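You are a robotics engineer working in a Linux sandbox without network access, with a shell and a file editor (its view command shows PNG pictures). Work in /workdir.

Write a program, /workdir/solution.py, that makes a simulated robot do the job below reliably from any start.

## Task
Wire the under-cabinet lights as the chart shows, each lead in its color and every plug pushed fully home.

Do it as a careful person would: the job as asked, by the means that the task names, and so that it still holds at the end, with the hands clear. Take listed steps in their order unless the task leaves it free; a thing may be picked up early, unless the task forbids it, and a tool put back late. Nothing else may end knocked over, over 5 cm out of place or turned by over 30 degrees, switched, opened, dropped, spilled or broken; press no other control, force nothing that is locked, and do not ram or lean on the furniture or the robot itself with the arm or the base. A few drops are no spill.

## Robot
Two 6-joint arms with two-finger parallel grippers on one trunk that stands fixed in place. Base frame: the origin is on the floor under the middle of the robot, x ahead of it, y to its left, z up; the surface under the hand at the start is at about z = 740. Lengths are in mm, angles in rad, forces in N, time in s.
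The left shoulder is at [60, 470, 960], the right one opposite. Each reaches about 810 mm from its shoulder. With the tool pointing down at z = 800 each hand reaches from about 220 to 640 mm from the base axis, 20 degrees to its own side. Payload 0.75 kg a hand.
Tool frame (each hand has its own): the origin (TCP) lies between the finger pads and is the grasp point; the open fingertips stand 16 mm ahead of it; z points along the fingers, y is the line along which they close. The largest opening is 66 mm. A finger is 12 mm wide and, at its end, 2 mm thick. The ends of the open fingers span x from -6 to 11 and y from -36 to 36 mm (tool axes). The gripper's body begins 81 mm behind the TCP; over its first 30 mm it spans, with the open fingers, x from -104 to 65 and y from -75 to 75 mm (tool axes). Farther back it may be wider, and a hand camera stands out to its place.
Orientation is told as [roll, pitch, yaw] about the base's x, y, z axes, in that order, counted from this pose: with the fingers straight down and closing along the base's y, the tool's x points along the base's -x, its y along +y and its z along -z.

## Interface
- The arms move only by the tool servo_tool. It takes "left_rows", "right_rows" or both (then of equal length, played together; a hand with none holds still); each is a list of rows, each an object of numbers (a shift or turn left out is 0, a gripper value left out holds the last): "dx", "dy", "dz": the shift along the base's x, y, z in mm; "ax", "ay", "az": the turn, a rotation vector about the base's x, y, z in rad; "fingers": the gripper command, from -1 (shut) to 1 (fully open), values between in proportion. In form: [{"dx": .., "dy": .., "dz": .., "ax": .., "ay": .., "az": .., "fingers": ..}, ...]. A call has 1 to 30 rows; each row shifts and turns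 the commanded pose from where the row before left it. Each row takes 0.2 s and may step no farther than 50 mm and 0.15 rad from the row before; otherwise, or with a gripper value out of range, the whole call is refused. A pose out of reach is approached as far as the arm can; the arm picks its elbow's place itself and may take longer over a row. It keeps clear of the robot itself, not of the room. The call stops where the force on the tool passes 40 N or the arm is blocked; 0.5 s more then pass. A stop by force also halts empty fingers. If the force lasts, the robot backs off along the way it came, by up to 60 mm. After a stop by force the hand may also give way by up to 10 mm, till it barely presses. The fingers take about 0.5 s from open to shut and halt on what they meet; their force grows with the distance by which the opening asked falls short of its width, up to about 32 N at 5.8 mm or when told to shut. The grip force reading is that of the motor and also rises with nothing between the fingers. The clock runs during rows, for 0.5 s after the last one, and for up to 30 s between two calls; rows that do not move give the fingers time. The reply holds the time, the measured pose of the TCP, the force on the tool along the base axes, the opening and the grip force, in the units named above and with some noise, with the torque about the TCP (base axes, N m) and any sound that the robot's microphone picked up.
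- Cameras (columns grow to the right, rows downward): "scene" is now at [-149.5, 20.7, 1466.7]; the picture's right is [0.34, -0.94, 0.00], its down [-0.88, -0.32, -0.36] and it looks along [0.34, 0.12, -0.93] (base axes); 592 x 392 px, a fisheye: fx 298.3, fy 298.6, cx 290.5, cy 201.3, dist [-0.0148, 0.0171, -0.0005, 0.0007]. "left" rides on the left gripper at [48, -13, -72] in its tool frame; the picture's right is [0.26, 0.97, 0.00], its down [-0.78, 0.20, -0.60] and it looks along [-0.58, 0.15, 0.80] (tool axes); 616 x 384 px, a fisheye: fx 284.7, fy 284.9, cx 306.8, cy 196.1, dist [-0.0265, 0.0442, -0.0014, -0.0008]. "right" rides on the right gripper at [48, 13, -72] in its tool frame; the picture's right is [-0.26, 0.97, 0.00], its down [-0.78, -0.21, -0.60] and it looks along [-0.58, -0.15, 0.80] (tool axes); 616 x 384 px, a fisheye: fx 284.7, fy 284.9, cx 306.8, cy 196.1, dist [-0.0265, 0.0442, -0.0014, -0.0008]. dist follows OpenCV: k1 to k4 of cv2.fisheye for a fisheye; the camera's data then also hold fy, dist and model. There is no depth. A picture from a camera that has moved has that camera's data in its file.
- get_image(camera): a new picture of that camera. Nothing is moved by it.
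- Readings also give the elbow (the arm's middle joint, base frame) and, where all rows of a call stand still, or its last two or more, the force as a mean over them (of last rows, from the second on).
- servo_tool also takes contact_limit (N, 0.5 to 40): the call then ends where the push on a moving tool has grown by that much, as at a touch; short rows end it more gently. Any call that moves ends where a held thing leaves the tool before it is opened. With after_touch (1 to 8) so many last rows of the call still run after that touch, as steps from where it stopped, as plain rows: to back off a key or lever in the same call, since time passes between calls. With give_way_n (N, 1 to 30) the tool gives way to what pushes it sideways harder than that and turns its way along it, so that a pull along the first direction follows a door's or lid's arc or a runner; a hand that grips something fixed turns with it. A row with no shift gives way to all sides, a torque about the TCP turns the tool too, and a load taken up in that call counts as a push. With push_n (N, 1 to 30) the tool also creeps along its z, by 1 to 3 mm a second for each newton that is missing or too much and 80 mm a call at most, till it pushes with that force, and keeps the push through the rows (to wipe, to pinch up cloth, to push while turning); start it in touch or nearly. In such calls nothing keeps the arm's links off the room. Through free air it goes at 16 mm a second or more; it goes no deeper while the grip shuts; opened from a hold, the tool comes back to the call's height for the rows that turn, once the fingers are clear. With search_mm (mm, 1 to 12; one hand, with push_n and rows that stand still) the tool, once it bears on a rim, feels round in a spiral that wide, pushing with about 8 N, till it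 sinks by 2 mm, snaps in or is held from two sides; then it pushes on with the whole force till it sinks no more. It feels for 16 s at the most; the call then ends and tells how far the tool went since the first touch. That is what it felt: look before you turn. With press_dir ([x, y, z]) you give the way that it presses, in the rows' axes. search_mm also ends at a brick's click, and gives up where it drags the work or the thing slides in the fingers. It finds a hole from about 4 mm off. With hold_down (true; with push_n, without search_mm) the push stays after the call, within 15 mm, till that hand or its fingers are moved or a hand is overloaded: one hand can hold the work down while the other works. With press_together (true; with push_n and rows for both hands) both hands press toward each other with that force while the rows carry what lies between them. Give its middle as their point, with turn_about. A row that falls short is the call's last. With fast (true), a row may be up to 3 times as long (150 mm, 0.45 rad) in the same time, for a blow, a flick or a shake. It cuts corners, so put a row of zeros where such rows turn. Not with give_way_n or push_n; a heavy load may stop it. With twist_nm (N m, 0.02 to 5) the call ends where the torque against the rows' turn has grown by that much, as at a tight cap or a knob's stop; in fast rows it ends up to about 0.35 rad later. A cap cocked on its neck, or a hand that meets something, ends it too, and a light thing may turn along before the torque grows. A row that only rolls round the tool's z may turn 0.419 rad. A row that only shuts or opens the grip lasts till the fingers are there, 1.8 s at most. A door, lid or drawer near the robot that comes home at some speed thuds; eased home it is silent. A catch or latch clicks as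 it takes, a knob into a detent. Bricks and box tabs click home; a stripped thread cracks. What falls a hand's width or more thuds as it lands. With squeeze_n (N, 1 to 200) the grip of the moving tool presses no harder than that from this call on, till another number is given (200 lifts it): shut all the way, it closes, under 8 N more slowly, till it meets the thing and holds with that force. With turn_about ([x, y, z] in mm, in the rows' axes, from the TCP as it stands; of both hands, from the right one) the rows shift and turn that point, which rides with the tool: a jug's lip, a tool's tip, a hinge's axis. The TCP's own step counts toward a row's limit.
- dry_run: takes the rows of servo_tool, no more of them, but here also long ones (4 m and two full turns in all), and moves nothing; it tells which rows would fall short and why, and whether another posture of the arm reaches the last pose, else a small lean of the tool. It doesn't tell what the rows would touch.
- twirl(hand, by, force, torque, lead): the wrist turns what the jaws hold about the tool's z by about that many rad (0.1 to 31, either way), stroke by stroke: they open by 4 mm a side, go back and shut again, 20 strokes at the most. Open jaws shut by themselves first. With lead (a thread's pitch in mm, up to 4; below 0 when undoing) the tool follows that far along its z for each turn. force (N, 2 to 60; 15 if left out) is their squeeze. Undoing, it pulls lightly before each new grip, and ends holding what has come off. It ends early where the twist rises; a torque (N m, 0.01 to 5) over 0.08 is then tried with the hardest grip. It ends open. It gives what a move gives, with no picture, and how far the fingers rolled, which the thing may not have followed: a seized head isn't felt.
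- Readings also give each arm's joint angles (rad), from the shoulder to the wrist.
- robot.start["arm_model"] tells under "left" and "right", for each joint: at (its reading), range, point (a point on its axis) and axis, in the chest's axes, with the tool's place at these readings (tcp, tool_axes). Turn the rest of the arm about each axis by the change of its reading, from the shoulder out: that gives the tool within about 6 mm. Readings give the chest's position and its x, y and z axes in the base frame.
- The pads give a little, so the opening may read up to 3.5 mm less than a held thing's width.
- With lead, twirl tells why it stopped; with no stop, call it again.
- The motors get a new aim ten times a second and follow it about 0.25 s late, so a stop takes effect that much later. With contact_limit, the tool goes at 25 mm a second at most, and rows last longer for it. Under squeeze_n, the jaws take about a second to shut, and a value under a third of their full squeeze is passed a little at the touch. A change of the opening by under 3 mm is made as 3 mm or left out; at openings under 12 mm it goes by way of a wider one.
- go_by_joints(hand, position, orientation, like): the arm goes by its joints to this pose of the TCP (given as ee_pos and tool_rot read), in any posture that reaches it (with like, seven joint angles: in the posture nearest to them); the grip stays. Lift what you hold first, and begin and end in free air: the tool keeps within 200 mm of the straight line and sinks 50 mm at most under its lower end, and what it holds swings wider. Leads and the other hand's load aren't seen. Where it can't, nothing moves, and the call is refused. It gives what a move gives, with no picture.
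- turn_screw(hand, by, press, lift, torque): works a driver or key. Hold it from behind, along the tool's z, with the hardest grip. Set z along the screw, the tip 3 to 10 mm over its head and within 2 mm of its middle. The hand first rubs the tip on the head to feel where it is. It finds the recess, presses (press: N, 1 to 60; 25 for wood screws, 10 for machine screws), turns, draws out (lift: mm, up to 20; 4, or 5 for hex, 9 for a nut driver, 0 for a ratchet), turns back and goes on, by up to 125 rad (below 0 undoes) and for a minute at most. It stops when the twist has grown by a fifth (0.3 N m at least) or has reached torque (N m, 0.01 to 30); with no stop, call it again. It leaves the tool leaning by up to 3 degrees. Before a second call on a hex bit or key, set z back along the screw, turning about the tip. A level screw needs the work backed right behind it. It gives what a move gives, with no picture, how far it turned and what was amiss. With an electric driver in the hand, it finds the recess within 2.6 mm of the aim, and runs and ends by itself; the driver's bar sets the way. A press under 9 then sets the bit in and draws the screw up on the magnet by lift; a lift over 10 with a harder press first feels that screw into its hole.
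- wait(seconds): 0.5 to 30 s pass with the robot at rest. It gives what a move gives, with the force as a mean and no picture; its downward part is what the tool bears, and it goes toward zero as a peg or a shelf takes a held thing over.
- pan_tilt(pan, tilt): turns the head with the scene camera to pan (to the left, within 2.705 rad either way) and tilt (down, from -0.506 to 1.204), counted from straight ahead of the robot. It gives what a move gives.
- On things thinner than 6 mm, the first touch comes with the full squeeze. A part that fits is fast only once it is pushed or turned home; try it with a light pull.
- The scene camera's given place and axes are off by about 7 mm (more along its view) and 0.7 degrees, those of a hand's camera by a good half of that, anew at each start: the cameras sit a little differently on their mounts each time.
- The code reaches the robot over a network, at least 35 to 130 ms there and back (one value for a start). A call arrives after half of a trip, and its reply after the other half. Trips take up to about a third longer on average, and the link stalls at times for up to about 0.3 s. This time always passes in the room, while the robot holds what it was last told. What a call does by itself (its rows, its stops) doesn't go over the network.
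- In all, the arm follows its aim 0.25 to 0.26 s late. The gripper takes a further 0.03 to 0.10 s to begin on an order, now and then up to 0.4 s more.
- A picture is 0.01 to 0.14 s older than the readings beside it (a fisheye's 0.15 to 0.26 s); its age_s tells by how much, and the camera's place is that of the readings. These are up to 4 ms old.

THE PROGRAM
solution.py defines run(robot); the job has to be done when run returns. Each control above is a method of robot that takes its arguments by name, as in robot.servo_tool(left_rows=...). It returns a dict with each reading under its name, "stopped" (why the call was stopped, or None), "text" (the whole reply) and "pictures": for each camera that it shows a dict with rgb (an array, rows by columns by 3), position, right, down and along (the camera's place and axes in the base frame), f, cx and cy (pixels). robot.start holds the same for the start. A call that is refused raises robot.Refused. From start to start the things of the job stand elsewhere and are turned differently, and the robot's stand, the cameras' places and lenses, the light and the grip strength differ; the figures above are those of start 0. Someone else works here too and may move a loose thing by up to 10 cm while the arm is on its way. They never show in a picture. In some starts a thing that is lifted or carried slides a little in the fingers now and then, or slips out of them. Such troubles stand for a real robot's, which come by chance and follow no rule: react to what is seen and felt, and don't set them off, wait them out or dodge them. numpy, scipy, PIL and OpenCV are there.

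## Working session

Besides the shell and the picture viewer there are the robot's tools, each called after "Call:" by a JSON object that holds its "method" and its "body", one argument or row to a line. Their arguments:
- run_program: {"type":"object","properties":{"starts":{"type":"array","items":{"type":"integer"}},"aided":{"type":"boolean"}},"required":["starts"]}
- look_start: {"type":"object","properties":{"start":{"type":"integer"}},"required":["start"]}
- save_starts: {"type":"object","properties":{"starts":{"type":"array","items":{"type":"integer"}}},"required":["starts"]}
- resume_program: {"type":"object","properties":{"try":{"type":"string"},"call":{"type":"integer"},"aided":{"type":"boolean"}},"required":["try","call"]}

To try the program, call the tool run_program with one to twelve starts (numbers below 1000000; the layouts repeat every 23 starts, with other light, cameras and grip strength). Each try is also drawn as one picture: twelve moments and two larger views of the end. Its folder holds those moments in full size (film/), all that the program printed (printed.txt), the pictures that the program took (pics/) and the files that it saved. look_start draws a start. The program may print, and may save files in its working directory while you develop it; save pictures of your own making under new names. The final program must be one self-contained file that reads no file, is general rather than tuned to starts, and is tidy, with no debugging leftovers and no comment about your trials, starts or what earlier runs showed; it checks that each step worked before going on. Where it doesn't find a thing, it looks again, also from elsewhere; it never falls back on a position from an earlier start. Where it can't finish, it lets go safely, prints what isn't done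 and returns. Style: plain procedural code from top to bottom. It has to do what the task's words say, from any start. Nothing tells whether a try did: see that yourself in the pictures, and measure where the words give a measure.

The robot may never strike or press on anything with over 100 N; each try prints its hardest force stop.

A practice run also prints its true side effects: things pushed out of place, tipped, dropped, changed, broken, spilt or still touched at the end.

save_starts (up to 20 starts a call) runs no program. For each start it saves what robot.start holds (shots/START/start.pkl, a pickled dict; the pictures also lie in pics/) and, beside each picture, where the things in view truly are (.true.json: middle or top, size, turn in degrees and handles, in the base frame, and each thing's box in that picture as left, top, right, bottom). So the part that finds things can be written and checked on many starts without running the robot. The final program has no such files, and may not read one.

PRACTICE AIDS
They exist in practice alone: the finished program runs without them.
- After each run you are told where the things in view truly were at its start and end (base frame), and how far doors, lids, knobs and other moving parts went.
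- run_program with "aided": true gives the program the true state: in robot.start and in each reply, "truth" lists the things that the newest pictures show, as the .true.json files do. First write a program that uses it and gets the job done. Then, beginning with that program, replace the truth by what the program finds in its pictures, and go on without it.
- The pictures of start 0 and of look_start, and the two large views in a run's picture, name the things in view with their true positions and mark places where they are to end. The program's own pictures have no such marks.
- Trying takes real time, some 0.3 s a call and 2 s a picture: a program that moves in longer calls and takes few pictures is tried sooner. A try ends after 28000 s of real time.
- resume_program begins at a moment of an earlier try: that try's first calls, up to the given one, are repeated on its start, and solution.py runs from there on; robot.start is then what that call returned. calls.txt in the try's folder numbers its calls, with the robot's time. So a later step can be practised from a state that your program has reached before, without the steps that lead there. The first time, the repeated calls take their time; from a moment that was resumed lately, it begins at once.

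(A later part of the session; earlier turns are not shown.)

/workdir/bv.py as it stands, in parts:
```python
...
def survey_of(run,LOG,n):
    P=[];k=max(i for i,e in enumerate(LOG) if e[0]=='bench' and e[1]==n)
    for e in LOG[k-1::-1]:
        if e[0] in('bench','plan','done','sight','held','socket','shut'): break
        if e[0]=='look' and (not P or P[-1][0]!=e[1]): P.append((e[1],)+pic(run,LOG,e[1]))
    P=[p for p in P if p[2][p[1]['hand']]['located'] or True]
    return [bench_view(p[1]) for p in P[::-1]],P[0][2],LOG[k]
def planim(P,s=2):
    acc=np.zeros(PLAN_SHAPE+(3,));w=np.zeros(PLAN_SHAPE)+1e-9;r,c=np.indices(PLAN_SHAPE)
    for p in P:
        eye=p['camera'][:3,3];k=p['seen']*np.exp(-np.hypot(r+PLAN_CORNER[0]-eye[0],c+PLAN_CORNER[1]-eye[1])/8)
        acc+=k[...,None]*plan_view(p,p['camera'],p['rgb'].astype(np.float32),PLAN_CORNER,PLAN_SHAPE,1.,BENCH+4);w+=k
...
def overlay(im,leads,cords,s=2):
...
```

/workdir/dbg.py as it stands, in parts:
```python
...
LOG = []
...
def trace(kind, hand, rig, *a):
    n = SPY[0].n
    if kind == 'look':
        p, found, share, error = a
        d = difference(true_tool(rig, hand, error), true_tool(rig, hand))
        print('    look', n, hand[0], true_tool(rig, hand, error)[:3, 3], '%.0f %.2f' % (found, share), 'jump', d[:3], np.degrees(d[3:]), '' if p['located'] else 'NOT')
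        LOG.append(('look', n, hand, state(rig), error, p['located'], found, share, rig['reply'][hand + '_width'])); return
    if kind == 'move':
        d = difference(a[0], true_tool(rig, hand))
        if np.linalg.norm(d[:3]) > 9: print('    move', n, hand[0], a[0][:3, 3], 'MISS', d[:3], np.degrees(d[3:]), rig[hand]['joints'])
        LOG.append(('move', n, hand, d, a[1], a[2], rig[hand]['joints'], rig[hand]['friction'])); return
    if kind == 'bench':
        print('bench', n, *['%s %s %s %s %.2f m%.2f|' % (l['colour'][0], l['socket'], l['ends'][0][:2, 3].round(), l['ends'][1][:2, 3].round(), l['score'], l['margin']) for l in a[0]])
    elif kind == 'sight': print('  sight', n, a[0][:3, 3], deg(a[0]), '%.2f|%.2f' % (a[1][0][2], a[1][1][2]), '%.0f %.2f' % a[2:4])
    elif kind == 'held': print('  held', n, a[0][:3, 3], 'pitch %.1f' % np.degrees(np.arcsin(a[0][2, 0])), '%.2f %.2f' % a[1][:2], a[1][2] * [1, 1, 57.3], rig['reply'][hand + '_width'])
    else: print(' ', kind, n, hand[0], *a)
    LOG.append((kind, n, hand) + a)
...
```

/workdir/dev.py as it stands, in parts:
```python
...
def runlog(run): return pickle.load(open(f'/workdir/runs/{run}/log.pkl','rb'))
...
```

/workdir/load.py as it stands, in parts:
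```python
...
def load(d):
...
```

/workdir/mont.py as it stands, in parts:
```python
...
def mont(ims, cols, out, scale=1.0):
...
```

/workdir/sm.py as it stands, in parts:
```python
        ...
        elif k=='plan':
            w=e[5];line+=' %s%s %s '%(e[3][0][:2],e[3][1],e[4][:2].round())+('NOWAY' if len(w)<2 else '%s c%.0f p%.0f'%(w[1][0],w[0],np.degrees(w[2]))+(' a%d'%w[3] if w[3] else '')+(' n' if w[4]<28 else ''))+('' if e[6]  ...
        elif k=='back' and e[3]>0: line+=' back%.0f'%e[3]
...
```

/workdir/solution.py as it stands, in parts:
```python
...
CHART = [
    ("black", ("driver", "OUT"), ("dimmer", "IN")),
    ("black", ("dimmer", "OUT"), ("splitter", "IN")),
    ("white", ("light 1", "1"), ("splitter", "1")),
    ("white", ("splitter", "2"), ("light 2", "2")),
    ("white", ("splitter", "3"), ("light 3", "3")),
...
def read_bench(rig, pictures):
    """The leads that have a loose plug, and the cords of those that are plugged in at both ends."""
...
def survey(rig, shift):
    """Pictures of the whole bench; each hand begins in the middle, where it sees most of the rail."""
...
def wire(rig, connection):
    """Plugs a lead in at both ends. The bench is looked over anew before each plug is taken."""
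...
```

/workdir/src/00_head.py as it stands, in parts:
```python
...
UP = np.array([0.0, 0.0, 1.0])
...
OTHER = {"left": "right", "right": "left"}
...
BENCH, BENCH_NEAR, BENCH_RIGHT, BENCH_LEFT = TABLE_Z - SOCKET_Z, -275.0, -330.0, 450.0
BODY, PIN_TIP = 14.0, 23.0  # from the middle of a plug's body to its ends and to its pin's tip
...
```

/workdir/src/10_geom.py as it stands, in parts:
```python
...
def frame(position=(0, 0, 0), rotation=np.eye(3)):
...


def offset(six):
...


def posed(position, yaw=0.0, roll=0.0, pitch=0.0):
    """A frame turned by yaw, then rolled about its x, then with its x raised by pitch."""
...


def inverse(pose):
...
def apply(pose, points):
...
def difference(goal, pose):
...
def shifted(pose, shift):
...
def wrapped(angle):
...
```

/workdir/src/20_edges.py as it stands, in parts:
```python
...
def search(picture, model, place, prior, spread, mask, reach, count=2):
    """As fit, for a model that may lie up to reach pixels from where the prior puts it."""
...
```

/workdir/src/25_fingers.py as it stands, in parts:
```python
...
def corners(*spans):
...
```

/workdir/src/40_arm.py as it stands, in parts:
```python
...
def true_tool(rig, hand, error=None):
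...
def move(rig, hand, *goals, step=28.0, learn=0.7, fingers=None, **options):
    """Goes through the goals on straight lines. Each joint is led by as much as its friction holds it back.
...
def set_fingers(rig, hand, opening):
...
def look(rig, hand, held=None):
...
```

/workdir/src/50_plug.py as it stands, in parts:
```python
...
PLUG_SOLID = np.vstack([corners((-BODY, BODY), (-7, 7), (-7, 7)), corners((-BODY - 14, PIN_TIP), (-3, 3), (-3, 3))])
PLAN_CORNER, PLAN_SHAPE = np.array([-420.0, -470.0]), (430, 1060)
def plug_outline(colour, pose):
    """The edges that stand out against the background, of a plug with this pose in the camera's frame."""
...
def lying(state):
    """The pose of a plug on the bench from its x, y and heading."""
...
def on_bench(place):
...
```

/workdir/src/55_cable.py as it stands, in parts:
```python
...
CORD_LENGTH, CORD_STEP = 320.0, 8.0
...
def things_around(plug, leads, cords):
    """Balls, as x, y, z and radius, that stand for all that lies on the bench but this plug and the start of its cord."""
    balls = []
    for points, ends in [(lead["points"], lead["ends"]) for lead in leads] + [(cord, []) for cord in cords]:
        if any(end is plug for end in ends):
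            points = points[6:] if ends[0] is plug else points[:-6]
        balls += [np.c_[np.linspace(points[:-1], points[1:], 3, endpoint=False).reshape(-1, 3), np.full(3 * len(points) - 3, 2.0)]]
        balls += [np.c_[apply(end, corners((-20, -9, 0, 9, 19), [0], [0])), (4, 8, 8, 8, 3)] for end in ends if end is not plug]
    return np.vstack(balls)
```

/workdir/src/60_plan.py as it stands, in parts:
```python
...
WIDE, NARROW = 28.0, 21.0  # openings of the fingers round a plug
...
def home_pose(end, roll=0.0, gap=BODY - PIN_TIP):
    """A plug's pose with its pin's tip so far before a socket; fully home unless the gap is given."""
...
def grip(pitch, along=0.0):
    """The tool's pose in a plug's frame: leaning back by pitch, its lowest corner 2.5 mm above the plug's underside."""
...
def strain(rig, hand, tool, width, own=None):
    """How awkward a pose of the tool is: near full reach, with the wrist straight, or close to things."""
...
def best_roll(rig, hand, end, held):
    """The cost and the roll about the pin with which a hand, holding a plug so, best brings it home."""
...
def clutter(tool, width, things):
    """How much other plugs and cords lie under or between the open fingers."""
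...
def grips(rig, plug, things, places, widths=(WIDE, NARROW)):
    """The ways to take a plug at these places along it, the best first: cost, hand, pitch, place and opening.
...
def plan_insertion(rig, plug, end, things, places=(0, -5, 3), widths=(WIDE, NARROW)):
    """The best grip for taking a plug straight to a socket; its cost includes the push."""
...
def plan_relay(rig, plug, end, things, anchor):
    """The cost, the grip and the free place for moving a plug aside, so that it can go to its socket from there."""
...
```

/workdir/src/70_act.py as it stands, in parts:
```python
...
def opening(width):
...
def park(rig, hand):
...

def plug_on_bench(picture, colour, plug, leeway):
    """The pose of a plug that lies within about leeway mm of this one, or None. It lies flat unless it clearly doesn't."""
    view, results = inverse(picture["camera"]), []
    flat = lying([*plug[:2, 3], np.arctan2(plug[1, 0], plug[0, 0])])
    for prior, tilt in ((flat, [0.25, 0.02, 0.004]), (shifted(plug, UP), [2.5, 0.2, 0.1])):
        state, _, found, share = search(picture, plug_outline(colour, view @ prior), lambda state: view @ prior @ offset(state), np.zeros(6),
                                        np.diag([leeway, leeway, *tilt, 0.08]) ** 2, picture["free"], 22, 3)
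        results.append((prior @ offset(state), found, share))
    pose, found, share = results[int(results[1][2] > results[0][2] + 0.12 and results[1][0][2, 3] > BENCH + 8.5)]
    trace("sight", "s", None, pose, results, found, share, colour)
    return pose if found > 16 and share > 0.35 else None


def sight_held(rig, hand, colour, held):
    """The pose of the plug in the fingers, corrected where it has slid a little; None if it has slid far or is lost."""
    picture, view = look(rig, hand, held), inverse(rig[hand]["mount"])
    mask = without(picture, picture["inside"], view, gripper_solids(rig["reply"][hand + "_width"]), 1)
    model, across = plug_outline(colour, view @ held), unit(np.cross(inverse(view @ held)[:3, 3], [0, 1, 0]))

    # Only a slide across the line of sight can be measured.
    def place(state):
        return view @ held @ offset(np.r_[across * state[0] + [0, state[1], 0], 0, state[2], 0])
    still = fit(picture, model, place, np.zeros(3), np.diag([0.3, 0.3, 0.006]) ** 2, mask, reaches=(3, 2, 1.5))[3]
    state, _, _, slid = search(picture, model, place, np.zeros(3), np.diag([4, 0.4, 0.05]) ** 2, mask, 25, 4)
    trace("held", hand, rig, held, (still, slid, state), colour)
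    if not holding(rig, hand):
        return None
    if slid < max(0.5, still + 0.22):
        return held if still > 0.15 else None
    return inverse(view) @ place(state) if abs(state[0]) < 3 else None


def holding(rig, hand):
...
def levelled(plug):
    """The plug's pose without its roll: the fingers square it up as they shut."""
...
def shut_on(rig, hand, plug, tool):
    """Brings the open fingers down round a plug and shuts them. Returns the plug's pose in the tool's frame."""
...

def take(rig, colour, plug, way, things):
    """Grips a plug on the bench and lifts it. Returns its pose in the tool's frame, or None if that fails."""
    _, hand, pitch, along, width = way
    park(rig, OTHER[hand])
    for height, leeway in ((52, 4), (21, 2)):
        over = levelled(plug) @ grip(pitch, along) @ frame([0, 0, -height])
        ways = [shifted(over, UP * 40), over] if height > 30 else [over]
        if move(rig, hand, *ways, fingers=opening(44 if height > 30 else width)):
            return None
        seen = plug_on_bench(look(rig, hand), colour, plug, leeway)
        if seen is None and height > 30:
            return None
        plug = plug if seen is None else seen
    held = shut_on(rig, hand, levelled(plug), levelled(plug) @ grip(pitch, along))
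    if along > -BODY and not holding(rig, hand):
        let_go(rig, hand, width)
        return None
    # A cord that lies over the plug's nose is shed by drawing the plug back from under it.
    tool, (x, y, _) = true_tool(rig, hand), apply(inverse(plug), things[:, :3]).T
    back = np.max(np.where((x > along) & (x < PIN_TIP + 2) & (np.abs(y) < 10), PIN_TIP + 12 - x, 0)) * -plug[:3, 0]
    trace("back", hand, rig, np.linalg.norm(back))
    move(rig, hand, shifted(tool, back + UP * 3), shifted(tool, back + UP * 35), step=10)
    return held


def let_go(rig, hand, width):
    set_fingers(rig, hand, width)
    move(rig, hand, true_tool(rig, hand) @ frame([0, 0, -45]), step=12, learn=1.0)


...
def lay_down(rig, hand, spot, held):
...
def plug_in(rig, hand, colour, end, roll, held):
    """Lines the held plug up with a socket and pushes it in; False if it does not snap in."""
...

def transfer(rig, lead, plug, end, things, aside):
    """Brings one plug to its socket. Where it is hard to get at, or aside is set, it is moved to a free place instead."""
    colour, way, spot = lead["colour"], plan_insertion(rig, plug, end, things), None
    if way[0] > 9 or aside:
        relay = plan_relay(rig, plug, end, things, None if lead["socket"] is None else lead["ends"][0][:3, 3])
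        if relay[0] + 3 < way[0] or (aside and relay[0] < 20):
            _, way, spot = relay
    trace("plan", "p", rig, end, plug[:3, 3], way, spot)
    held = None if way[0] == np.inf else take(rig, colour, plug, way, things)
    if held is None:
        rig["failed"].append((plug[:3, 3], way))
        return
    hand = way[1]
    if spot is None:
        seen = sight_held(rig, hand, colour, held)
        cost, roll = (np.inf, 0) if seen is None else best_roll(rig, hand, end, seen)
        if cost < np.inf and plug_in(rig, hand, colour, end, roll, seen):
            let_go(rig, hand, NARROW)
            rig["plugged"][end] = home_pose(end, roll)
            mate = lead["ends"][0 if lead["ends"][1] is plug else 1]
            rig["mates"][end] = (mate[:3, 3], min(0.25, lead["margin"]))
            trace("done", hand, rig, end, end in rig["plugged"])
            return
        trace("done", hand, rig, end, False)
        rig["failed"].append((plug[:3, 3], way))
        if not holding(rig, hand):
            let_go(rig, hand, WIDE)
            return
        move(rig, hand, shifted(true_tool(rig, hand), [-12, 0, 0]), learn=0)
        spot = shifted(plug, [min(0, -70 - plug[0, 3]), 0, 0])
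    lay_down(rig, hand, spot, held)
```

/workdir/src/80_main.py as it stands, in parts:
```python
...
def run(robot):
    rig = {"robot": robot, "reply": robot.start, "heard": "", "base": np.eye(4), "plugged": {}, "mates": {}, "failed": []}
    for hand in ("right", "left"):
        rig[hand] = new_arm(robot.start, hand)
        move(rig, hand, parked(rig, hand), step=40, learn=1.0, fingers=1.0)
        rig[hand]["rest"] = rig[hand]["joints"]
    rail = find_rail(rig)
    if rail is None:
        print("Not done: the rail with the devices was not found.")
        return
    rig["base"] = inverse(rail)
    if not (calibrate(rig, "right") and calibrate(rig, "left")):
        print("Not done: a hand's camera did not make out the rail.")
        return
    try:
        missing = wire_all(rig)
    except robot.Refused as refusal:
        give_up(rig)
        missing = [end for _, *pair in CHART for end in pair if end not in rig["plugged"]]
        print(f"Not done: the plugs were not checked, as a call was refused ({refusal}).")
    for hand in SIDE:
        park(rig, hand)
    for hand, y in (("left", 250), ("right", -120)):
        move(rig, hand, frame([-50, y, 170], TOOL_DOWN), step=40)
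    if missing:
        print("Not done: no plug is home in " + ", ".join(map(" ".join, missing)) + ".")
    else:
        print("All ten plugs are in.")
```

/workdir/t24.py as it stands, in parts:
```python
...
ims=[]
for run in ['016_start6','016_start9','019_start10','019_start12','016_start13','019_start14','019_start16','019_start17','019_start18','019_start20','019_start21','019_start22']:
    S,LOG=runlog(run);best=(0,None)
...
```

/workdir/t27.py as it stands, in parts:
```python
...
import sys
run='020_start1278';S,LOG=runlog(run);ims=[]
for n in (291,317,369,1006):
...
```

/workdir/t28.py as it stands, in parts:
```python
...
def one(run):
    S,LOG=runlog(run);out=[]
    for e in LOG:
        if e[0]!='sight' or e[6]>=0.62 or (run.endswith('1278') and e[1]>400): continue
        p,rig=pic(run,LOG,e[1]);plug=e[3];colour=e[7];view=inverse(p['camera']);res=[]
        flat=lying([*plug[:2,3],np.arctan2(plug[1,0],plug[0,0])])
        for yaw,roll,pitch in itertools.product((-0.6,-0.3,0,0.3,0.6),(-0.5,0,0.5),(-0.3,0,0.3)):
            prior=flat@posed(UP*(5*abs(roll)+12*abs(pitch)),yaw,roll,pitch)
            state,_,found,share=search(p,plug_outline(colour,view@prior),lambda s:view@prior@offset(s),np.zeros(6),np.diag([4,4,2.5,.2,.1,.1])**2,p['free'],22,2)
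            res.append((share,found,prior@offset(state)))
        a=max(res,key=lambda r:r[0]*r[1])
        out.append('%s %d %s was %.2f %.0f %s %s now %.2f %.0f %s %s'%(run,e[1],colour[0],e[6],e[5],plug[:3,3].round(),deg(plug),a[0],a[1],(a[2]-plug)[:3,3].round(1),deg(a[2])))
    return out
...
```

```bash
cd /workdir && python3 - <<'EOF'
import re
def sub(f,a,b):
    s=open(f).read();assert s.count(a)==1,(f,a,s.count(a));open(f,'w').write(s.replace(a,b))
def between(f,a,b,new):
    s=open(f).read();i=s.index(a);j=s.index(b,i) if b else len(s);open(f,'w').write(s[:i]+new+s[j:])
f='src/70_act.py'
between(f,'def plug_on_bench','def sight_held','''def plug_on_bench(picture, colour, plug, leeway):
    """The pose of a plug that lies within about leeway mm of this one, or None. It lies flat unless it clearly doesn't."""
    view, flat = inverse(picture["camera"]), lying([*plug[:2, 3], np.arctan2(plug[1, 0], plug[0, 0])])

    def near(prior, tilt=(0.25, 0.02, 0.004)):
        state, _, found, share = search(picture, plug_outline(colour, view @ prior), lambda state: view @ prior @ offset(state), np.zeros(6),
                                        np.diag([leeway, leeway, *tilt, 0.08]) ** 2, picture["free"], 22, 3)
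        return prior @ offset(state), found, share
    pose, found, share = near(flat)
    others, least = [shifted(plug, UP)], share + 0.12
    if share < 0.55:
        others += [flat @ posed(UP * (5 * abs(roll) + 12 * abs(pitch)), yaw, roll, pitch)
                   for yaw, roll, pitch in corners((-0.6, -0.3, 0, 0.3, 0.6), (-0.5, 0, 0.5), (-0.3, 0, 0.3))]
        least = 0.68
    for other in [near(prior, (2.5, 0.2, 0.1)) for prior in others]:
        askew = other[0][2, 3] > BENCH + 8.5 or other[0][:3, 0] @ flat[:3, 0] < 0.98
        if askew and other[2] > least and other[1] * other[2] > found * share and apply(other[0], PLUG_SOLID)[:, 2].min() > BENCH - 3:
            pose, found, share = other
    trace("sight", "s", None, pose, None, found, share, colour)
    return pose if found > 16 and share > 0.35 else None


''')
between(f,'def take(','def let_go','''def sight(rig, colour, plug, way, height, leeway):
    """Holds the open fingers so high over a plug on the bench and looks how it lies; None if it is not seen."""
    _, hand, pitch, along, width = way
    park(rig, OTHER[hand])
    over = levelled(plug) @ grip(pitch, along) @ frame([0, 0, -height])
    if move(rig, hand, *([shifted(over, UP * 40), over] if height > 30 else [over]), fingers=opening(44 if height > 30 else width)):
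        return None
    return plug_on_bench(look(rig, hand), colour, plug, leeway)


def take(rig, colour, plug, way, things):
    """Grips a plug that lies under the hand and lifts it. Returns its pose in the tool's frame, or None if that fails."""
    _, hand, pitch, along, width = way
    seen = sight(rig, colour, plug, way, 21, 2)
    plug = plug if seen is None else seen
    held = shut_on(rig, hand, levelled(plug), levelled(plug) @ grip(pitch, along))
    if along > -BODY:
        # A grip that is wider than the others has caught a cord too.
        if not holding(rig, hand) or rig["reply"][hand + "_width"] > np.median(rig["grips"] or [14]) + 0.35:
            let_go(rig, hand, width)
            return None
        rig["grips"].append(rig["reply"][hand + "_width"])
    # A cord that lies over the plug's nose is shed by drawing the plug back from under it.
    tool, (x, y, _) = true_tool(rig, hand), apply(inverse(plug), things[:, :3]).T
    back = np.max(np.where((x > along) & (x < PIN_TIP + 2) & (np.abs(y) < 10), PIN_TIP + 12 - x, 0)) * -plug[:3, 0]
    trace("back", hand, rig, np.linalg.norm(back))
    move(rig, hand, shifted(tool, back + UP * 3), shifted(tool, back + UP * 35), step=10)
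    return held


def draw_out(rig, way, cord, pull):
    """Pinches a cord where it lies and pulls it over the bench."""
    _, hand, pitch, _, width = way
    park(rig, OTHER[hand])
    over = cord @ grip(pitch) @ frame([0, 0, -35])
    rig["failed"].append((cord[:3, 3], way))
    if move(rig, hand, shifted(over, UP * 55), over, fingers=opening(width)):
        return
    look(rig, hand)
    for sink in (0, 1.5, 3):
        shut_on(rig, hand, cord, shifted(cord, -UP * sink) @ grip(pitch))
        if rig["reply"][hand + "_width"] > 1:
            tool = shifted(true_tool(rig, hand), UP * (4 + sink))
            move(rig, hand, tool, shifted(tool, pull), step=8)
            trace("drawn", hand, rig, rig["reply"][hand + "_width"], difference(true_tool(rig, hand), tool)[:3])
            break
        set_fingers(rig, hand, width)
    let_go(rig, hand, width)


''')
between(f,'def transfer(',None,'''def transfer(rig, lead, plug, end, things, aside):
    """Brings one plug to its socket. Where it is hard to get at, or aside is set, it is moved to a free place instead."""
    colour, first = lead["colour"], lead["ends"][0] is plug
    course, mate = lead["points"][::1 if first else -1], lead["ends"][int(first)][:3, 3]
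    for _ in range(3):
        way, spot, cord = plan(rig, plug, end, things, course, None if lead["socket"] is None else mate, aside)
        trace("plan", "p", rig, end, plug[:3, 3], way, spot, cord)
        if cord is not None:
            draw_out(rig, way, *cord)
            return
        seen = None if way[0] == np.inf else sight(rig, colour, plug, way, 52, 4)
        if seen is None or np.abs(difference(levelled(seen), levelled(plug)) * [1, 1, 1, 40, 40, 40]).max() < 8:
            break
        plug, seen = seen, None
    held = None if seen is None else take(rig, colour, seen, way, things)
    if held is None:
        rig["failed"].append((plug[:3, 3], way))
        return
    hand = way[1]
    if spot is None:
        seen = sight_held(rig, hand, colour, held)
        cost, roll = (np.inf, 0) if seen is None else best_roll(rig, hand, end, seen)
        if cost < np.inf and plug_in(rig, hand, colour, end, roll, seen):
            let_go(rig, hand, NARROW)
            rig["plugged"][end], rig["mates"][end] = home_pose(end, roll), (mate, min(0.25, lead["margin"]))
            trace("done", hand, rig, end, end in rig["plugged"])
            return
        trace("done", hand, rig, end, False)
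        rig["failed"].append((plug[:3, 3], way))
        if not holding(rig, hand):
            let_go(rig, hand, WIDE)
            return
        move(rig, hand, shifted(true_tool(rig, hand), [-12, 0, 0]), learn=0)
        spot = lying([min(plug[0, 3], -70), plug[1, 3], np.arctan2(plug[1, 0], plug[0, 0])])
    lay_down(rig, hand, spot, held)
''')
open('src/60_plan.py','a').write('''

def plan_drawing(rig, plug, end, things, course, anchor):
    """The cost, the grip, the place on its cord and the pull for drawing a plug out from among other things."""
    pulls = []
    for index in range(3, 15):
        ahead, chord = course[index - 1] - course[index + 1], plug[:3, 3] - course[index]
        heading = np.arctan2(ahead[1], ahead[0])
        cord = shifted(lying([*course[index, :2], wrapped(2 * heading) / 2]), -2 * UP)
        for way in grips(rig, cord, things, [0])[:1] if on_bench(course[index] - [15, 0, 0]) else []:
            for swerve, length in corners((-0.6, -0.3, 0, 0.3, 0.6), (30, 50, 70)):
                toward = np.arctan2(chord[1], chord[0]) + swerve
                pull = -length * np.array([np.cos(toward), np.sin(toward), 0])
                spot, there = lying([*(plug[:3, 3] + pull)[:2], toward - swerve / 2]), shifted(cord, pull)
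                slack = np.inf if anchor is None else CORD_LENGTH - index * CORD_STEP - np.linalg.norm(there[:3, 3] - anchor)
                if slack > 10 and on_bench(there[:3, 3] - [15, 0, 0]):
                    swept = np.mean([clutter(shifted(cord, share * pull) @ grip(way[2]), 4, things) for share in (0.25, 0.5, 0.75, 1)])
                    cost = way[0] + swept / 4 + index / 7 + length / 50 + 2 * abs(swerve)
                    margin = np.mean([clutter(spot @ grip(0.35, along), WIDE + 10, things) for along in (-10, 0, 10)]) / 6
                    pulls.append((cost + margin, way, cord, pull, spot))
    options = [(cost + strain(rig, way[1], shifted(cord, pull) @ grip(way[2]), way[4]) + min(12, plan_insertion(rig, spot, end, things, [0], [WIDE])[0]),
                way, (cord, pull)) for cost, way, cord, pull, spot in sorted(pulls, key=lambda option: option[0])[:20]]
    return min(options, key=lambda option: option[0], default=(np.inf, None, None))


def plan(rig, plug, end, things, course, anchor, aside):
    """The grip to use next, with the place to move the plug to first, if any, or the pull at its cord, if any."""
    way = plan_insertion(rig, plug, end, things)
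    options = [(max(way[0], 23) if aside and way[0] < np.inf else way[0], way, None, None)]
    if options[0][0] > 9:
        cost, way, spot = plan_relay(rig, plug, end, things, anchor)
        options.append((cost + 3, way, spot, None))
        cost, way, cord = plan_drawing(rig, plug, end, things, course, anchor)
        options.append((cost + 5, way, None, cord))
    trace("options", "p", rig, [round(option[0]) if option[0] < 999 else 999 for option in options])
    return min(options, key=lambda option: option[0])[1:]
''')
sub('src/55_cable.py','points[6:] if ends[0] is plug else points[:-6]','points[18:] if ends[0] is plug else points[:-18]')
sub('src/80_main.py','"failed": []}','"failed": [], "grips": []}')
sub('dbg.py',"'%.2f|%.2f' % (a[1][0][2], a[1][1][2]), ","")
sub('sm.py',"' RELAY%s'%e[6][:2,3])","' RELAY%s'%e[6][:2,3])+('' if len(e)<8 or e[7] is None else ' DRAW%s%s'%(e[7][0][:2,3].round(),e[7][1][:2].round()))\n        elif k=='options' and len(e[3])>1: line+=' o%s'%e[3]\n        elif k=='drawn': line+=' drawn%.1f'%e[3]")
EOF
./build.sh
cat > t30.py <<'EOF'
"""replan crowded states"""
from bv import *
from multiprocessing import Pool
def one(a):
    run,n=a;S,LOG=runlog(run);P,rig,e=survey_of(run,LOG,n);rig['failed']=[];leads,cords=e[3],e[4]
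    pl=[x for x in LOG if x[0]=='plan' and x[1]==n][0];end=pl[3]
    lead,plug=[(l,q) for l in leads for q in l['ends'] if np.allclose(q[:3,3],pl[4])][0]
    first=lead['ends'][0] is plug;T=[]
    globals()['trace']=lambda *a:T.append(a[3]);import dev;dev.trace=trace
    t=time.time();way,spot,cord=plan(rig,plug,end,things_around(plug,leads,cords),lead['points'][::1 if first else -1],None if lead['socket'] is None else lead['ends'][int(first)][:3,3],False)
    s=1.15;im=planim(P,s);px=lambda q:tuple(np.int32((np.array(q[:2])-PLAN_CORNER)[::-1]*s))
    cv2.circle(im,px(plug[:3,3]),5,(255,0,0),1)
    if cord is not None: cv2.arrowedLine(im,px(cord[0][:3,3]),px(cord[0][:3,3]+cord[1]),(0,0,255),2)
    if spot is not None: cv2.arrowedLine(im,px(apply(plug,[way[3],0,0])),px(apply(spot,[way[3],0,0])),(0,255,255),2)
    im=overlay(im,[],[],s);u=int(im.shape[1]-((plug[1,3]+470)*s-120*s));u=min(max(u,230),im.shape[1]-230);im=im[:,u-230:u+230].copy()
    cv2.putText(im,'%s %d %s'%(run[4:],n,T),(5,370),0,.5,(0,255,255),1)
    return im,(run,n,T,way,round(time.time()-t,1))
cases=[('019_start15',338),('019_start19',308),('020_start1060',144),('020_start1060',192),('020_start1060',402),('020_start1108',428),('020_start1278',85),('020_start1278',182),('019_start19',127),('020_start1084',368),('020_start1084',526),('019_start22',212)]
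with Pool(6) as P: R=P.map(one,cases)
for r in R: print(r[1][:3],[x if isinstance(x,str) else round(float(x),2) for x in r[1][3]],r[1][4])
mont([r[0] for r in R],4,'v/a.png',1)
EOF
OMP_NUM_THREADS=1 python3 t30.py
```

```text
1402 solution.py
('019_start15', 338, [[20, 25, 8]]) [0.0, 'left', 0.35, 0.0, 28.0] 6.7
('019_start19', 308, [[17, 22, 9]]) [0.0, 'right', 0.35, 0.0, 28.0] 5.4
('020_start1060', 144, [[36, 40, 9]]) [0.0, 'left', 0.35, 0.0, 28.0] 5.9
('020_start1060', 192, [[18, 20, 8]]) [0.0, 'left', 0.35, 0.0, 28.0] 7.6
('020_start1060', 402, [[36, 40, 11]]) [0.88, 'right', 0.24, 0.0, 28.0] 7.0
('020_start1108', 428, [[31, 36, 10]]) [0.49, 'right', 0.35, 0.0, 28.0] 5.8
('020_start1278', 85, [[25, 28, 8]]) [0.0, 'left', 0.35, 0.0, 28.0] 5.8
('020_start1278', 182, [[35, 39, 10]]) [0.85, 'right', 0.24, 0.0, 28.0] 5.5
('019_start19', 127, [[36, 19, 8]]) [0.02, 'left', 0.35, 0.0, 28.0] 5.6
('020_start1084', 368, [[36, 14, 7]]) [0.0, 'left', 0.35, 0.0, 28.0] 5.7
('020_start1084', 526, [[11, 14, 8]]) [0.01, 'left', 0.35, 0.0, 28.0] 4.9
('019_start22', 212, [[31, 16, 21]]) [11.12, 'left', 0.35, -40.0, 21.0] 4.4
```

View /workdir/v/a.png

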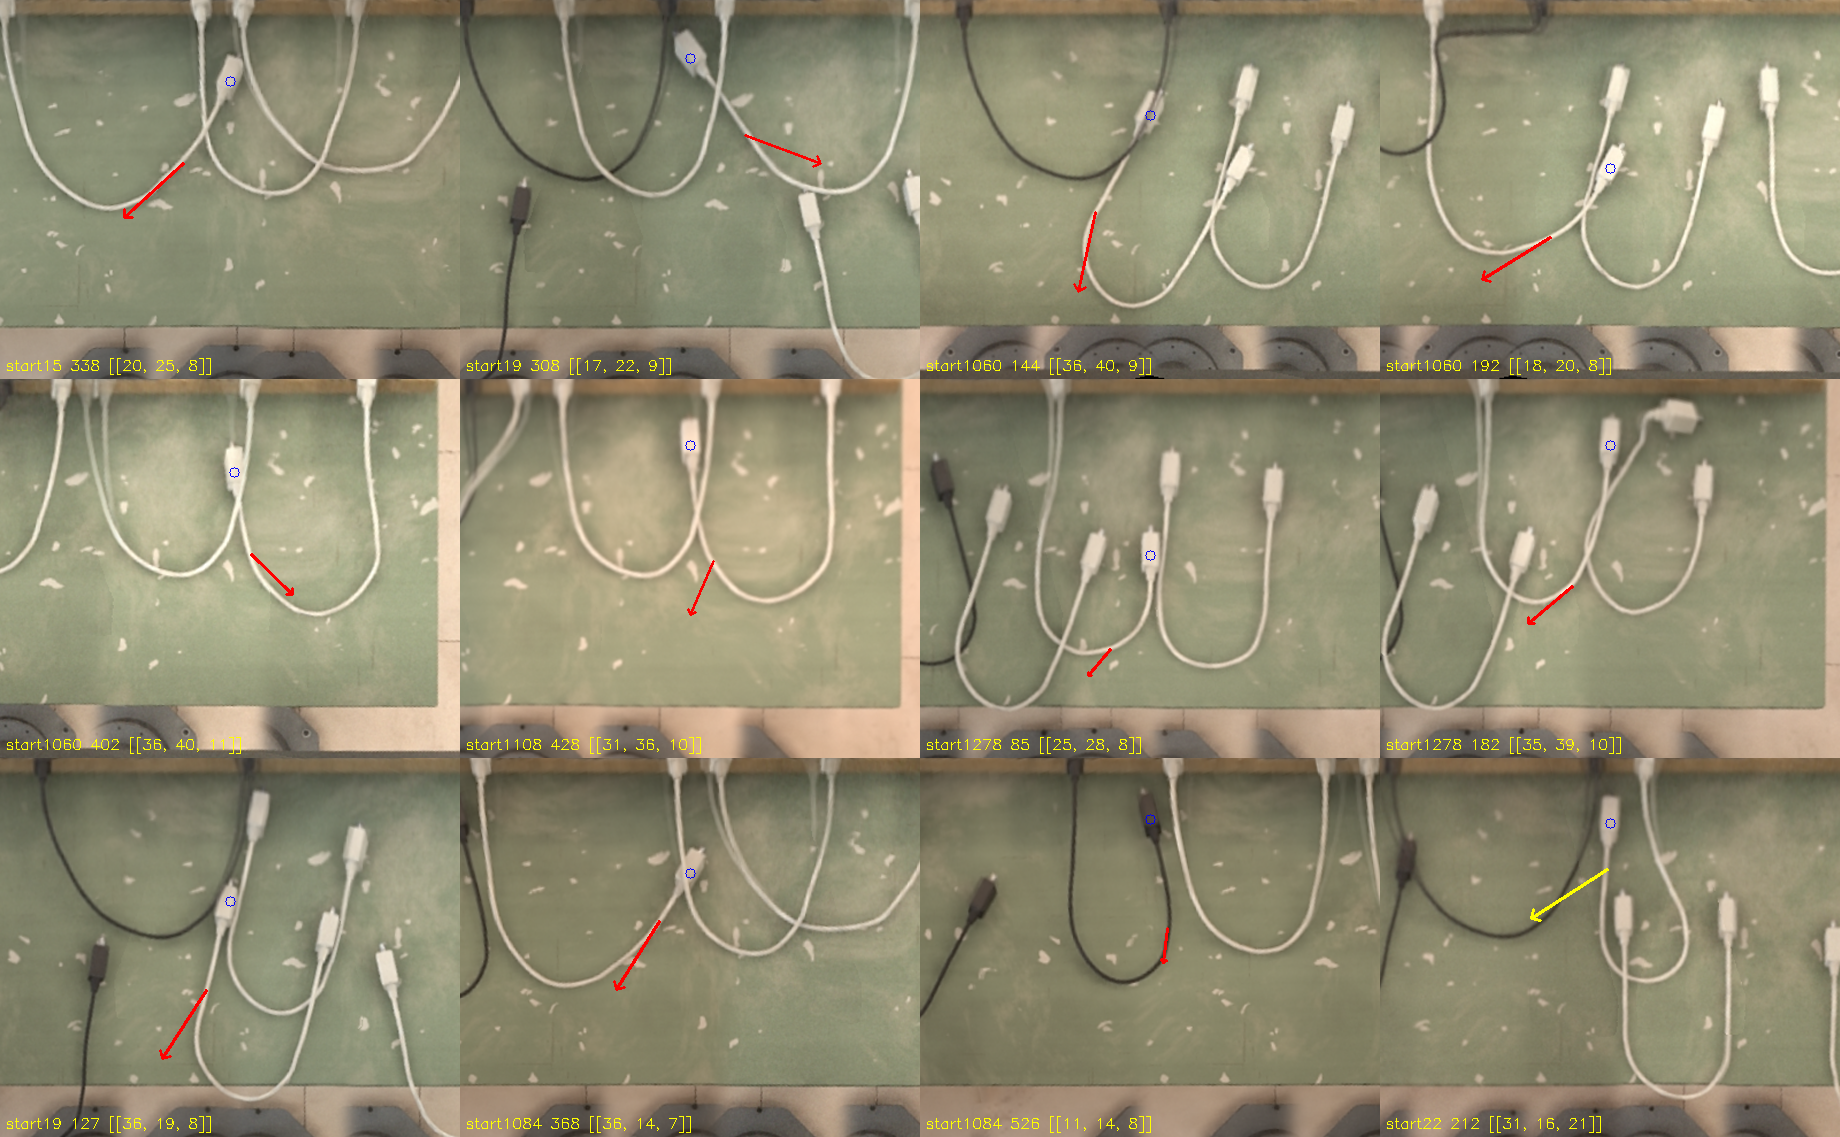

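```bash
cd /workdir && cat > mkres2.py <<'EOF'
"""mkres2.py RUN:CALL...: solution.py that goes on wiring the connection at hand from the survey that ended at that call"""
import sys,pickle,base64,glob
D={}
for a in sys.argv[1:]:
    run,call=a.split(':');call=int(call)
    start,LOG=pickle.load(open(f'runs/{run}/log.pkl','rb'))
    e=[e for e in LOG if e[0]=='look' and e[1]==call][-1];st=e[3]
    if e[5]: st[e[2]]['error']=e[4]
    c=[x for x in LOG if x[0]=='call' and x[1]==call][0][4]
    D[c['clock']]=(st,[x for x in LOG if x[0]=='plan' and x[1]>=call][0][3])
blob=base64.b64encode(pickle.dumps(D)).decode()
src=''.join(open(f).read() for f in sorted(glob.glob('src/*.py')))
open('solution.py','w').write(src+'\nimport base64,pickle\nD=pickle.loads(base64.b64decode("%s"))\n'%blob+'''
def run(robot):
    st, end = D[min(D, key=lambda t: abs(t - robot.start["clock"]))]
    rig = {"robot": robot, "reply": robot.start, "heard": "", "mates": {}, "failed": [], "grips": [], **st}
    wire(rig, next(c for c in CHART if end in c))
    read_bench(rig, survey(rig, 0))
'''+open('dbg.py').read())
print(list(D))
EOF
python3 mkres2.py 020_start1278:85 020_start1060:144 020_start1278:288 020_start1108:428 019_start19:308; grep -n "^85\|^ *85" runs/020_start1278/calls.txt | cut -c1-200
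```

```text
85:85 92.2 s get_image
850:850 988.2 s servo_tool
851:851 989.5 s servo_tool
852:852 992.0 s servo_tool
853:853 995.6 s servo_tool
854:854 996.3 s servo_tool
855:855 996.4 s get_image
856:856 998.3 s servo_tool
857:857 999.0 s servo_tool
858:858 999.1 s get_image
859:859 1002.4 s servo_toolTraceback (most recent call last):
  File "/workdir/mkres2.py", line 10, in <module>
    D[c['clock']]=(st,[x for x in LOG if x[0]=='plan' and x[1]>=call][0][3])
      ~^^^^^^^^^
KeyError: 'clock'
```

Call:
{"method": "resume_program", "body": {
  "try": "020_start1278",
  "call": 85
}}

```text
start 1278: the program ran to its end; ended at 95 s after 1 calls; force stops 0; side effects: none; picture: runs/021_start1278/film.png
truly, at the start (base frame, mm): black lead middle [300.0, 298.0, 743.0]; black plug middle [402.0, 353.0, 747.0], turned -84.0 degrees; black plug middle [404.0, 262.0, 747.0], turned -84.0 degrees; black lead middle [354.0, 119.0, 743.0]; black plug middle [447.0, 191.0, 747.0], turned -74.0 degrees; black plug middle [458.0, 100.0, 747.0], turned -74.0 degrees; white lead middle [316.0, 36.0, 745.0]; white plug middle [431.0, 48.0, 747.0], turned -107.0 degrees; white plug middle [395.0, -36.0, 747.0], turned -104.0 degrees; white lead middle [295.0, -39.0, 743.0]; white plug middle [396.0, 10.0, 747.0], turned -89.0 degrees; white plug middle [397.0, -83.0, 747.0], turned -90.0 degrees; white lead middle [354.0, -135.0, 743.0]; white plug middle [464.0, -100.0, 747.0], turned -95.0 degrees; white plug middle [450.0, -189.0, 747.0], turned -95.0 degrees
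truly, at the end (base frame, mm): black lead middle [300.0, 298.0, 743.0]; black plug middle [402.0, 353.0, 747.0], turned -84.0 degrees; black plug middle [404.0, 262.0, 747.0], turned -84.0 degrees; black lead middle [354.0, 119.0, 743.0]; black plug middle [447.0, 191.0, 747.0], turned -74.0 degrees; black plug middle [458.0, 100.0, 747.0], turned -74.0 degrees; white lead middle [317.0, 39.0, 745.0]; white plug middle [431.0, 48.0, 747.0], turned -107.0 degrees; white plug middle [395.0, -35.0, 747.0], turned -109.0 degrees; white lead middle [376.0, -17.0, 750.0]; white plug middle [526.0, -2.0, 772.0], turned -90.0 degrees; white plug middle [397.0, -83.0, 747.0], turned -90.0 degrees; white lead middle [354.0, -135.0, 743.0]; white plug middle [464.0, -100.0, 747.0], turned -95.0 degrees; white plug middle [450.0, -189.0, 747.0], turned -95.0 degrees
```

```bash
cd /workdir && sed -i "s/D\[c\['clock'\]\]=/D[tuple(c['left_ee_pos'])+tuple(c['right_ee_pos'])+(c['time'] if 'time' in c else 0,)]=/; s/abs(t - robot.start\[\"clock\"\])/np.abs(np.subtract(t, [*robot.start[\"left_ee_pos\"], *robot.start[\"right_ee_pos\"], robot.start.get(\"time\", 0)])).sum()/" mkres2.py && python3 mkres2.py 020_start1278:85 020_start1060:144 020_start1278:288 020_start1108:428 019_start19:308; python3 -c "
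import pickle
S,L=pickle.load(open('runs/020_start1278/log.pkl','rb'));print([x for x in L if x[0]=='call' and x[1]==85][0][4].keys())"
```

```text
dict_keys(['stopped', 'text', 'taken'])Traceback (most recent call last):
  File "/workdir/mkres2.py", line 10, in <module>
    D[tuple(c['left_ee_pos'])+tuple(c['right_ee_pos'])+(c['time'] if 'time' in c else 0,)]=(st,[x for x in LOG if x[0]=='plan' and x[1]>=call][0][3])
            ~^^^^^^^^^^^^^^^
KeyError: 'left_ee_pos'
```

```bash
cd /workdir && sed -i "s/x\[0\]=='call' and x\[1\]==call\]/x[0]=='call' and x[1]==call-1]/; s/+(c\['time'\] if 'time' in c else 0,)/+(c['clock'],)/; s/robot.start.get(\"time\", 0)/robot.start[\"clock\"]/" mkres2.py && python3 mkres2.py 020_start1278:85 020_start1060:144 020_start1278:288 020_start1108:428 019_start19:308
```

```text
[(238.4, 429.9, 936.4, 286.3, -235.4, 933.8, 92.1), (250.8, 448.1, 938.6, 252.1, -331.2, 932.9, 155.2), (237.8, 428.7, 935.4, 285.1, -231.8, 934.8, 314.8), (254.8, 447.7, 935.1, 282.5, -280.5, 937.4, 466.6), (251.7, 428.2, 939.3, 278.4, -324.7, 936.2, 360.0)]
```

Call:
{"method": "resume_program", "body": {
  "try": "020_start1278",
  "call": 84
}}

```text
start 1278: the program ran to its end; ended at 290 s after 169 calls; force stops 0; side effects: none; picture: runs/022_start1278/film.png
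truly, at the start (base frame, mm): black lead middle [300.0, 298.0, 743.0]; black plug middle [402.0, 353.0, 747.0], turned -84.0 degrees; black plug middle [404.0, 262.0, 747.0], turned -84.0 degrees; black lead middle [354.0, 119.0, 743.0]; black plug middle [447.0, 191.0, 747.0], turned -74.0 degrees; black plug middle [458.0, 100.0, 747.0], turned -74.0 degrees; white lead middle [316.0, 36.0, 745.0]; white plug middle [431.0, 48.0, 747.0], turned -107.0 degrees; white plug middle [395.0, -36.0, 747.0], turned -104.0 degrees; white lead middle [295.0, -39.0, 743.0]; white plug middle [396.0, 10.0, 747.0], turned -89.0 degrees; white plug middle [397.0, -83.0, 747.0], turned -90.0 degrees; white lead middle [354.0, -135.0, 743.0]; white plug middle [464.0, -100.0, 747.0], turned -95.0 degrees; white plug middle [450.0, -189.0, 747.0], turned -95.0 degrees
truly, at the end (base frame, mm): black lead middle [300.0, 298.0, 743.0]; black plug middle [402.0, 353.0, 747.0], turned -84.0 degrees; black plug middle [404.0, 262.0, 747.0], turned -84.0 degrees; black lead middle [354.0, 119.0, 743.0]; black plug middle [447.0, 191.0, 747.0], turned -74.0 degrees; white lead middle [321.0, 36.0, 744.0]; white plug middle [431.0, 48.0, 747.0], turned -108.0 degrees; white plug middle [401.0, -43.0, 747.0], turned -110.0 degrees; white lead middle [428.0, -61.0, 756.0]; white plug middle [526.0, -2.0, 772.0], turned -90.0 degrees; white plug middle [526.0, -130.0, 772.0], turned -90.0 degrees; white lead middle [354.0, -136.0, 743.0]; white plug middle [450.0, -189.0, 747.0], turned -95.0 degrees
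```

Call:
{"method": "resume_program", "body": {
  "try": "020_start1060",
  "call": 143
}}

```text
start 1060: the program ran to its end; ended at 678 s after 418 calls; force stops 0; side effects: none; picture: runs/023_start1060/film.png
truly, at the start (base frame, mm): black lead middle [253.0, 366.0, 738.0]; black plug middle [366.0, 341.0, 747.0], turned -126.0 degrees; black plug middle [308.0, 272.0, 747.0], turned -126.0 degrees; black lead middle [285.0, 194.0, 743.0]; black plug middle [401.0, 181.0, 747.0], turned -118.0 degrees; black plug middle [347.0, 108.0, 747.0], turned -118.0 degrees; white lead middle [286.0, 1.0, 743.0]; white plug middle [398.0, -9.0, 747.0], turned -118.0 degrees; white plug middle [352.0, -87.0, 747.0], turned -118.0 degrees; white lead middle [305.0, -107.0, 743.0]; white plug middle [419.0, -91.0, 747.0], turned -104.0 degrees; white plug middle [387.0, -176.0, 747.0], turned -104.0 degrees; white lead middle [316.0, -273.0, 743.0]; white plug middle [418.0, -222.0, 747.0], turned -86.0 degrees; white plug middle [419.0, -312.0, 747.0], turned -86.0 degrees
truly, at the end (base frame, mm): black lead middle [253.0, 366.0, 738.0]; black plug middle [366.0, 341.0, 747.0], turned -126.0 degrees; black plug middle [308.0, 272.0, 747.0], turned -126.0 degrees; black lead middle [383.0, 64.0, 755.0]; black plug middle [476.0, -24.0, 772.0], turned -90.0 degrees; white lead middle [322.0, -57.0, 749.0]; white plug middle [285.0, 69.0, 747.0], turned -20.0 degrees; white plug middle [475.0, -68.0, 772.0], turned -90.0 degrees; white lead middle [401.0, -73.0, 743.0]; white plug middle [432.0, -116.0, 747.0], turned 132.0 degrees; white plug middle [395.0, -188.0, 747.0], turned -151.0 degrees; white lead middle [316.0, -273.0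, 743.0]; white plug middle [418.0, -222.0, 747.0], turned -86.0 degrees; white plug middle [419.0, -312.0, 747.0], turned -86.0 degrees; drawer runner middle [325.0, 720.0, 688.0], turned -75.0 degrees; drawer runner middle [295.0, 707.0, 662.0], turned -75.0 degrees
```

Call:
{"method": "resume_program", "body": {
  "try": "020_start1278",
  "call": 287
}}

```text
start 1278: the program ran to its end; ended at 392 s after 81 calls; force stops 0; side effects: none; picture: runs/024_start1278/film.png
truly, at the start (base frame, mm): black lead middle [300.0, 298.0, 743.0]; black plug middle [402.0, 353.0, 747.0], turned -84.0 degrees; black plug middle [404.0, 262.0, 747.0], turned -84.0 degrees; black lead middle [354.0, 119.0, 743.0]; black plug middle [447.0, 191.0, 747.0], turned -74.0 degrees; black plug middle [458.0, 100.0, 747.0], turned -74.0 degrees; white lead middle [316.0, 36.0, 745.0]; white plug middle [431.0, 48.0, 747.0], turned -107.0 degrees; white plug middle [395.0, -36.0, 747.0], turned -104.0 degrees; white lead middle [295.0, -39.0, 743.0]; white plug middle [396.0, 10.0, 747.0], turned -89.0 degrees; white plug middle [397.0, -83.0, 747.0], turned -90.0 degrees; white lead middle [354.0, -135.0, 743.0]; white plug middle [464.0, -100.0, 747.0], turned -95.0 degrees; white plug middle [450.0, -189.0, 747.0], turned -95.0 degrees
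truly, at the end (base frame, mm): black lead middle [300.0, 298.0, 743.0]; black plug middle [402.0, 353.0, 747.0], turned -84.0 degrees; black plug middle [404.0, 262.0, 747.0], turned -84.0 degrees; black lead middle [354.0, 119.0, 743.0]; black plug middle [447.0, 191.0, 747.0], turned -74.0 degrees; white lead middle [318.0, 37.0, 744.0]; white plug middle [431.0, 48.0, 747.0], turned -107.0 degrees; white plug middle [395.0, -43.0, 747.0], turned -112.0 degrees; white lead middle [410.0, -48.0, 754.0]; white plug middle [526.0, -2.0, 772.0], turned -90.0 degrees; white plug middle [490.0, -129.0, 747.0], turned -104.0 degrees; white lead middle [435.0, -136.0, 755.0]; white plug middle [526.0, -235.0, 772.0], turned -90.0 degrees
```

```bash
cd /workdir && python3 sm.py 022 023 024 | cut -c1-260; grep -h -E "down|drawn|shut" runs/022_start1278/printed.txt | head -20
```

```text
== runs/022_start1278 ['bench 169 b None [-136.  231.] [-139.  321.] 0.48 m0.47| b None [-93. 157.] [-82.  67.] 0.46 m0.45| w None [-139.  -73.] [-107.   18.] 0.53 m0.52| w None [ -90. -221.] [ -76. -132.] 0.47 m0.46|', 'real 211 cpu 38']
23 L5 o[28, 30, 8] li2 [-144. -115.] l c0 p20 DRAW[-225.  -78.][-23.  20.] shut2.2 drawn2.2
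57 L5 m0.10
80 L5 m0.08 o[23, 5, 9] li2 [-186. -105.] r c1 p20 a-10 RELAY[-170. -160.] back19
118 L5 li2 [-151. -175.] r c0 p20 | 3.1 4.9* 8.6 9.3^ OK
169 L5
== runs/023_start1060 ["bench 418 b None [-182.  343.] [-124.  413.] 0.25 m0.24| w ('splitter', '1') [-14.   0.] [-202.  133.] 1.54 m0.53| w None [ -93. -116.] [-49. -44.] 0.51 m0.51| w None [ -71. -245.] [ -71. -154.] 0.45 m0.45|", 'real 489 cpu 86']
20 L5 o[36, 40, 9] li1 [-91.  61.] l c0 p20 DRAW[-174.  108.][-68.  15.] shut1.8 drawn1.8
49 L5 o[19, 22, 10] sp1 [-137.  -16.] l c0 p20 DRAW[-225.   24.][-30.  -5.] down[  5.   -6.8 -23.9] shut0.0 down[  1.9   0.  -24.8] shut0.0 down[  2.1   0.5 -25.2] shut0.0
95 L5 o[20, 23, 11] sp1 [-137.  -16.] r c2 p14 DRAW[-225.   23.][-30.  -5.] down[  1.2  -2.7 -16.6] shut0.0 down[  0.1  -1.6 -13.7] shut0.0 down[ 1.1  2.3 -9.9] shut0.0
140 L5 o[26, 25, 14] sp1 [-137.  -17.] l c5 p20 DRAW[-225.   23.][-30.  -5.] down[  1.8  -4.6 -23.1] shut0.0 down[  3.    0.5 -26. ] shut0.0 down[  2.    1.3 -27.1] shut0.0
186 L5 o[22, 23, 14] sp1 [-137.  -17.] r c5 p26 DRAW[-225.   24.][-30.  -5.] down[  9.1  -0.6 -39.5] shut0.0 down[  8.    3.3 -40.8] shut0.0 down[  8.7   2.6 -41.1] shut0.0
232 L5 o[20, 21, 17] sp1 [-137.  -17.] l c8 p14 DRAW[-225.   23.][-30.  -5.] shut2.2 drawn2.2
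262 L5 o[22, 24, 20] sp1 [-142.  -14.] r c11 p8 DRAW[-223.   21.][-29.  -6.] shut2.2 drawn2.2
292 L5 o[27, 31, 25] sp1 [-150.  -12.] l c16 p14 DRAW[-226.   15.][-29.  -8.] shut2.2 drawn2.2
322 L5 o[25, 30, 30] sp1 [-155.  -10.] r c25 p26 n SLID(335 -1.2 -0 0.85>0.32) | 0.5 e[0.1 1.3 5.2] | 2.5 4.3 5.5* 9.3^ 9.9^ OK
387 L5 o[36, 9, 7] li1 [-135.   80.] l c0 p20 DRAW[-208.   80.][-30.  -0.] NOT(391) NOT(391) shut2.0 drawn2.0
418 L5
== runs/024_start1278 ['bench 81 b None [-93. 158.] [-81.  67.] 0.52 m0.51| b None [-136.  231.] [-139.  321.] 0.49 m0.48| w None [-108.   17.] [-145.  -73.] 0.53 m0.27|', 'real 96 cpu 14']
23 L5 sp3 [ -97. -114.] r c1 p20 NOT(29) NOT(29) | 3.2 5.0 7.7* 10.1^ 10.3^ OK
81 L5
  down 31 l [ 0.5 -0.2 -1.5  0.  -0.   0. ]
  shut 32 l 2.2
  drawn 33 l 2.2 [-20.3  18.4  -4.1]
  down 89 r [ 1.   1.   1.2  0.  -0.   0. ]
  shut 90 r 12.9
  down 126 r [ 0.6  0.1  1.4  0.  -0.   0. ]
  shut 127 r 12.9
```

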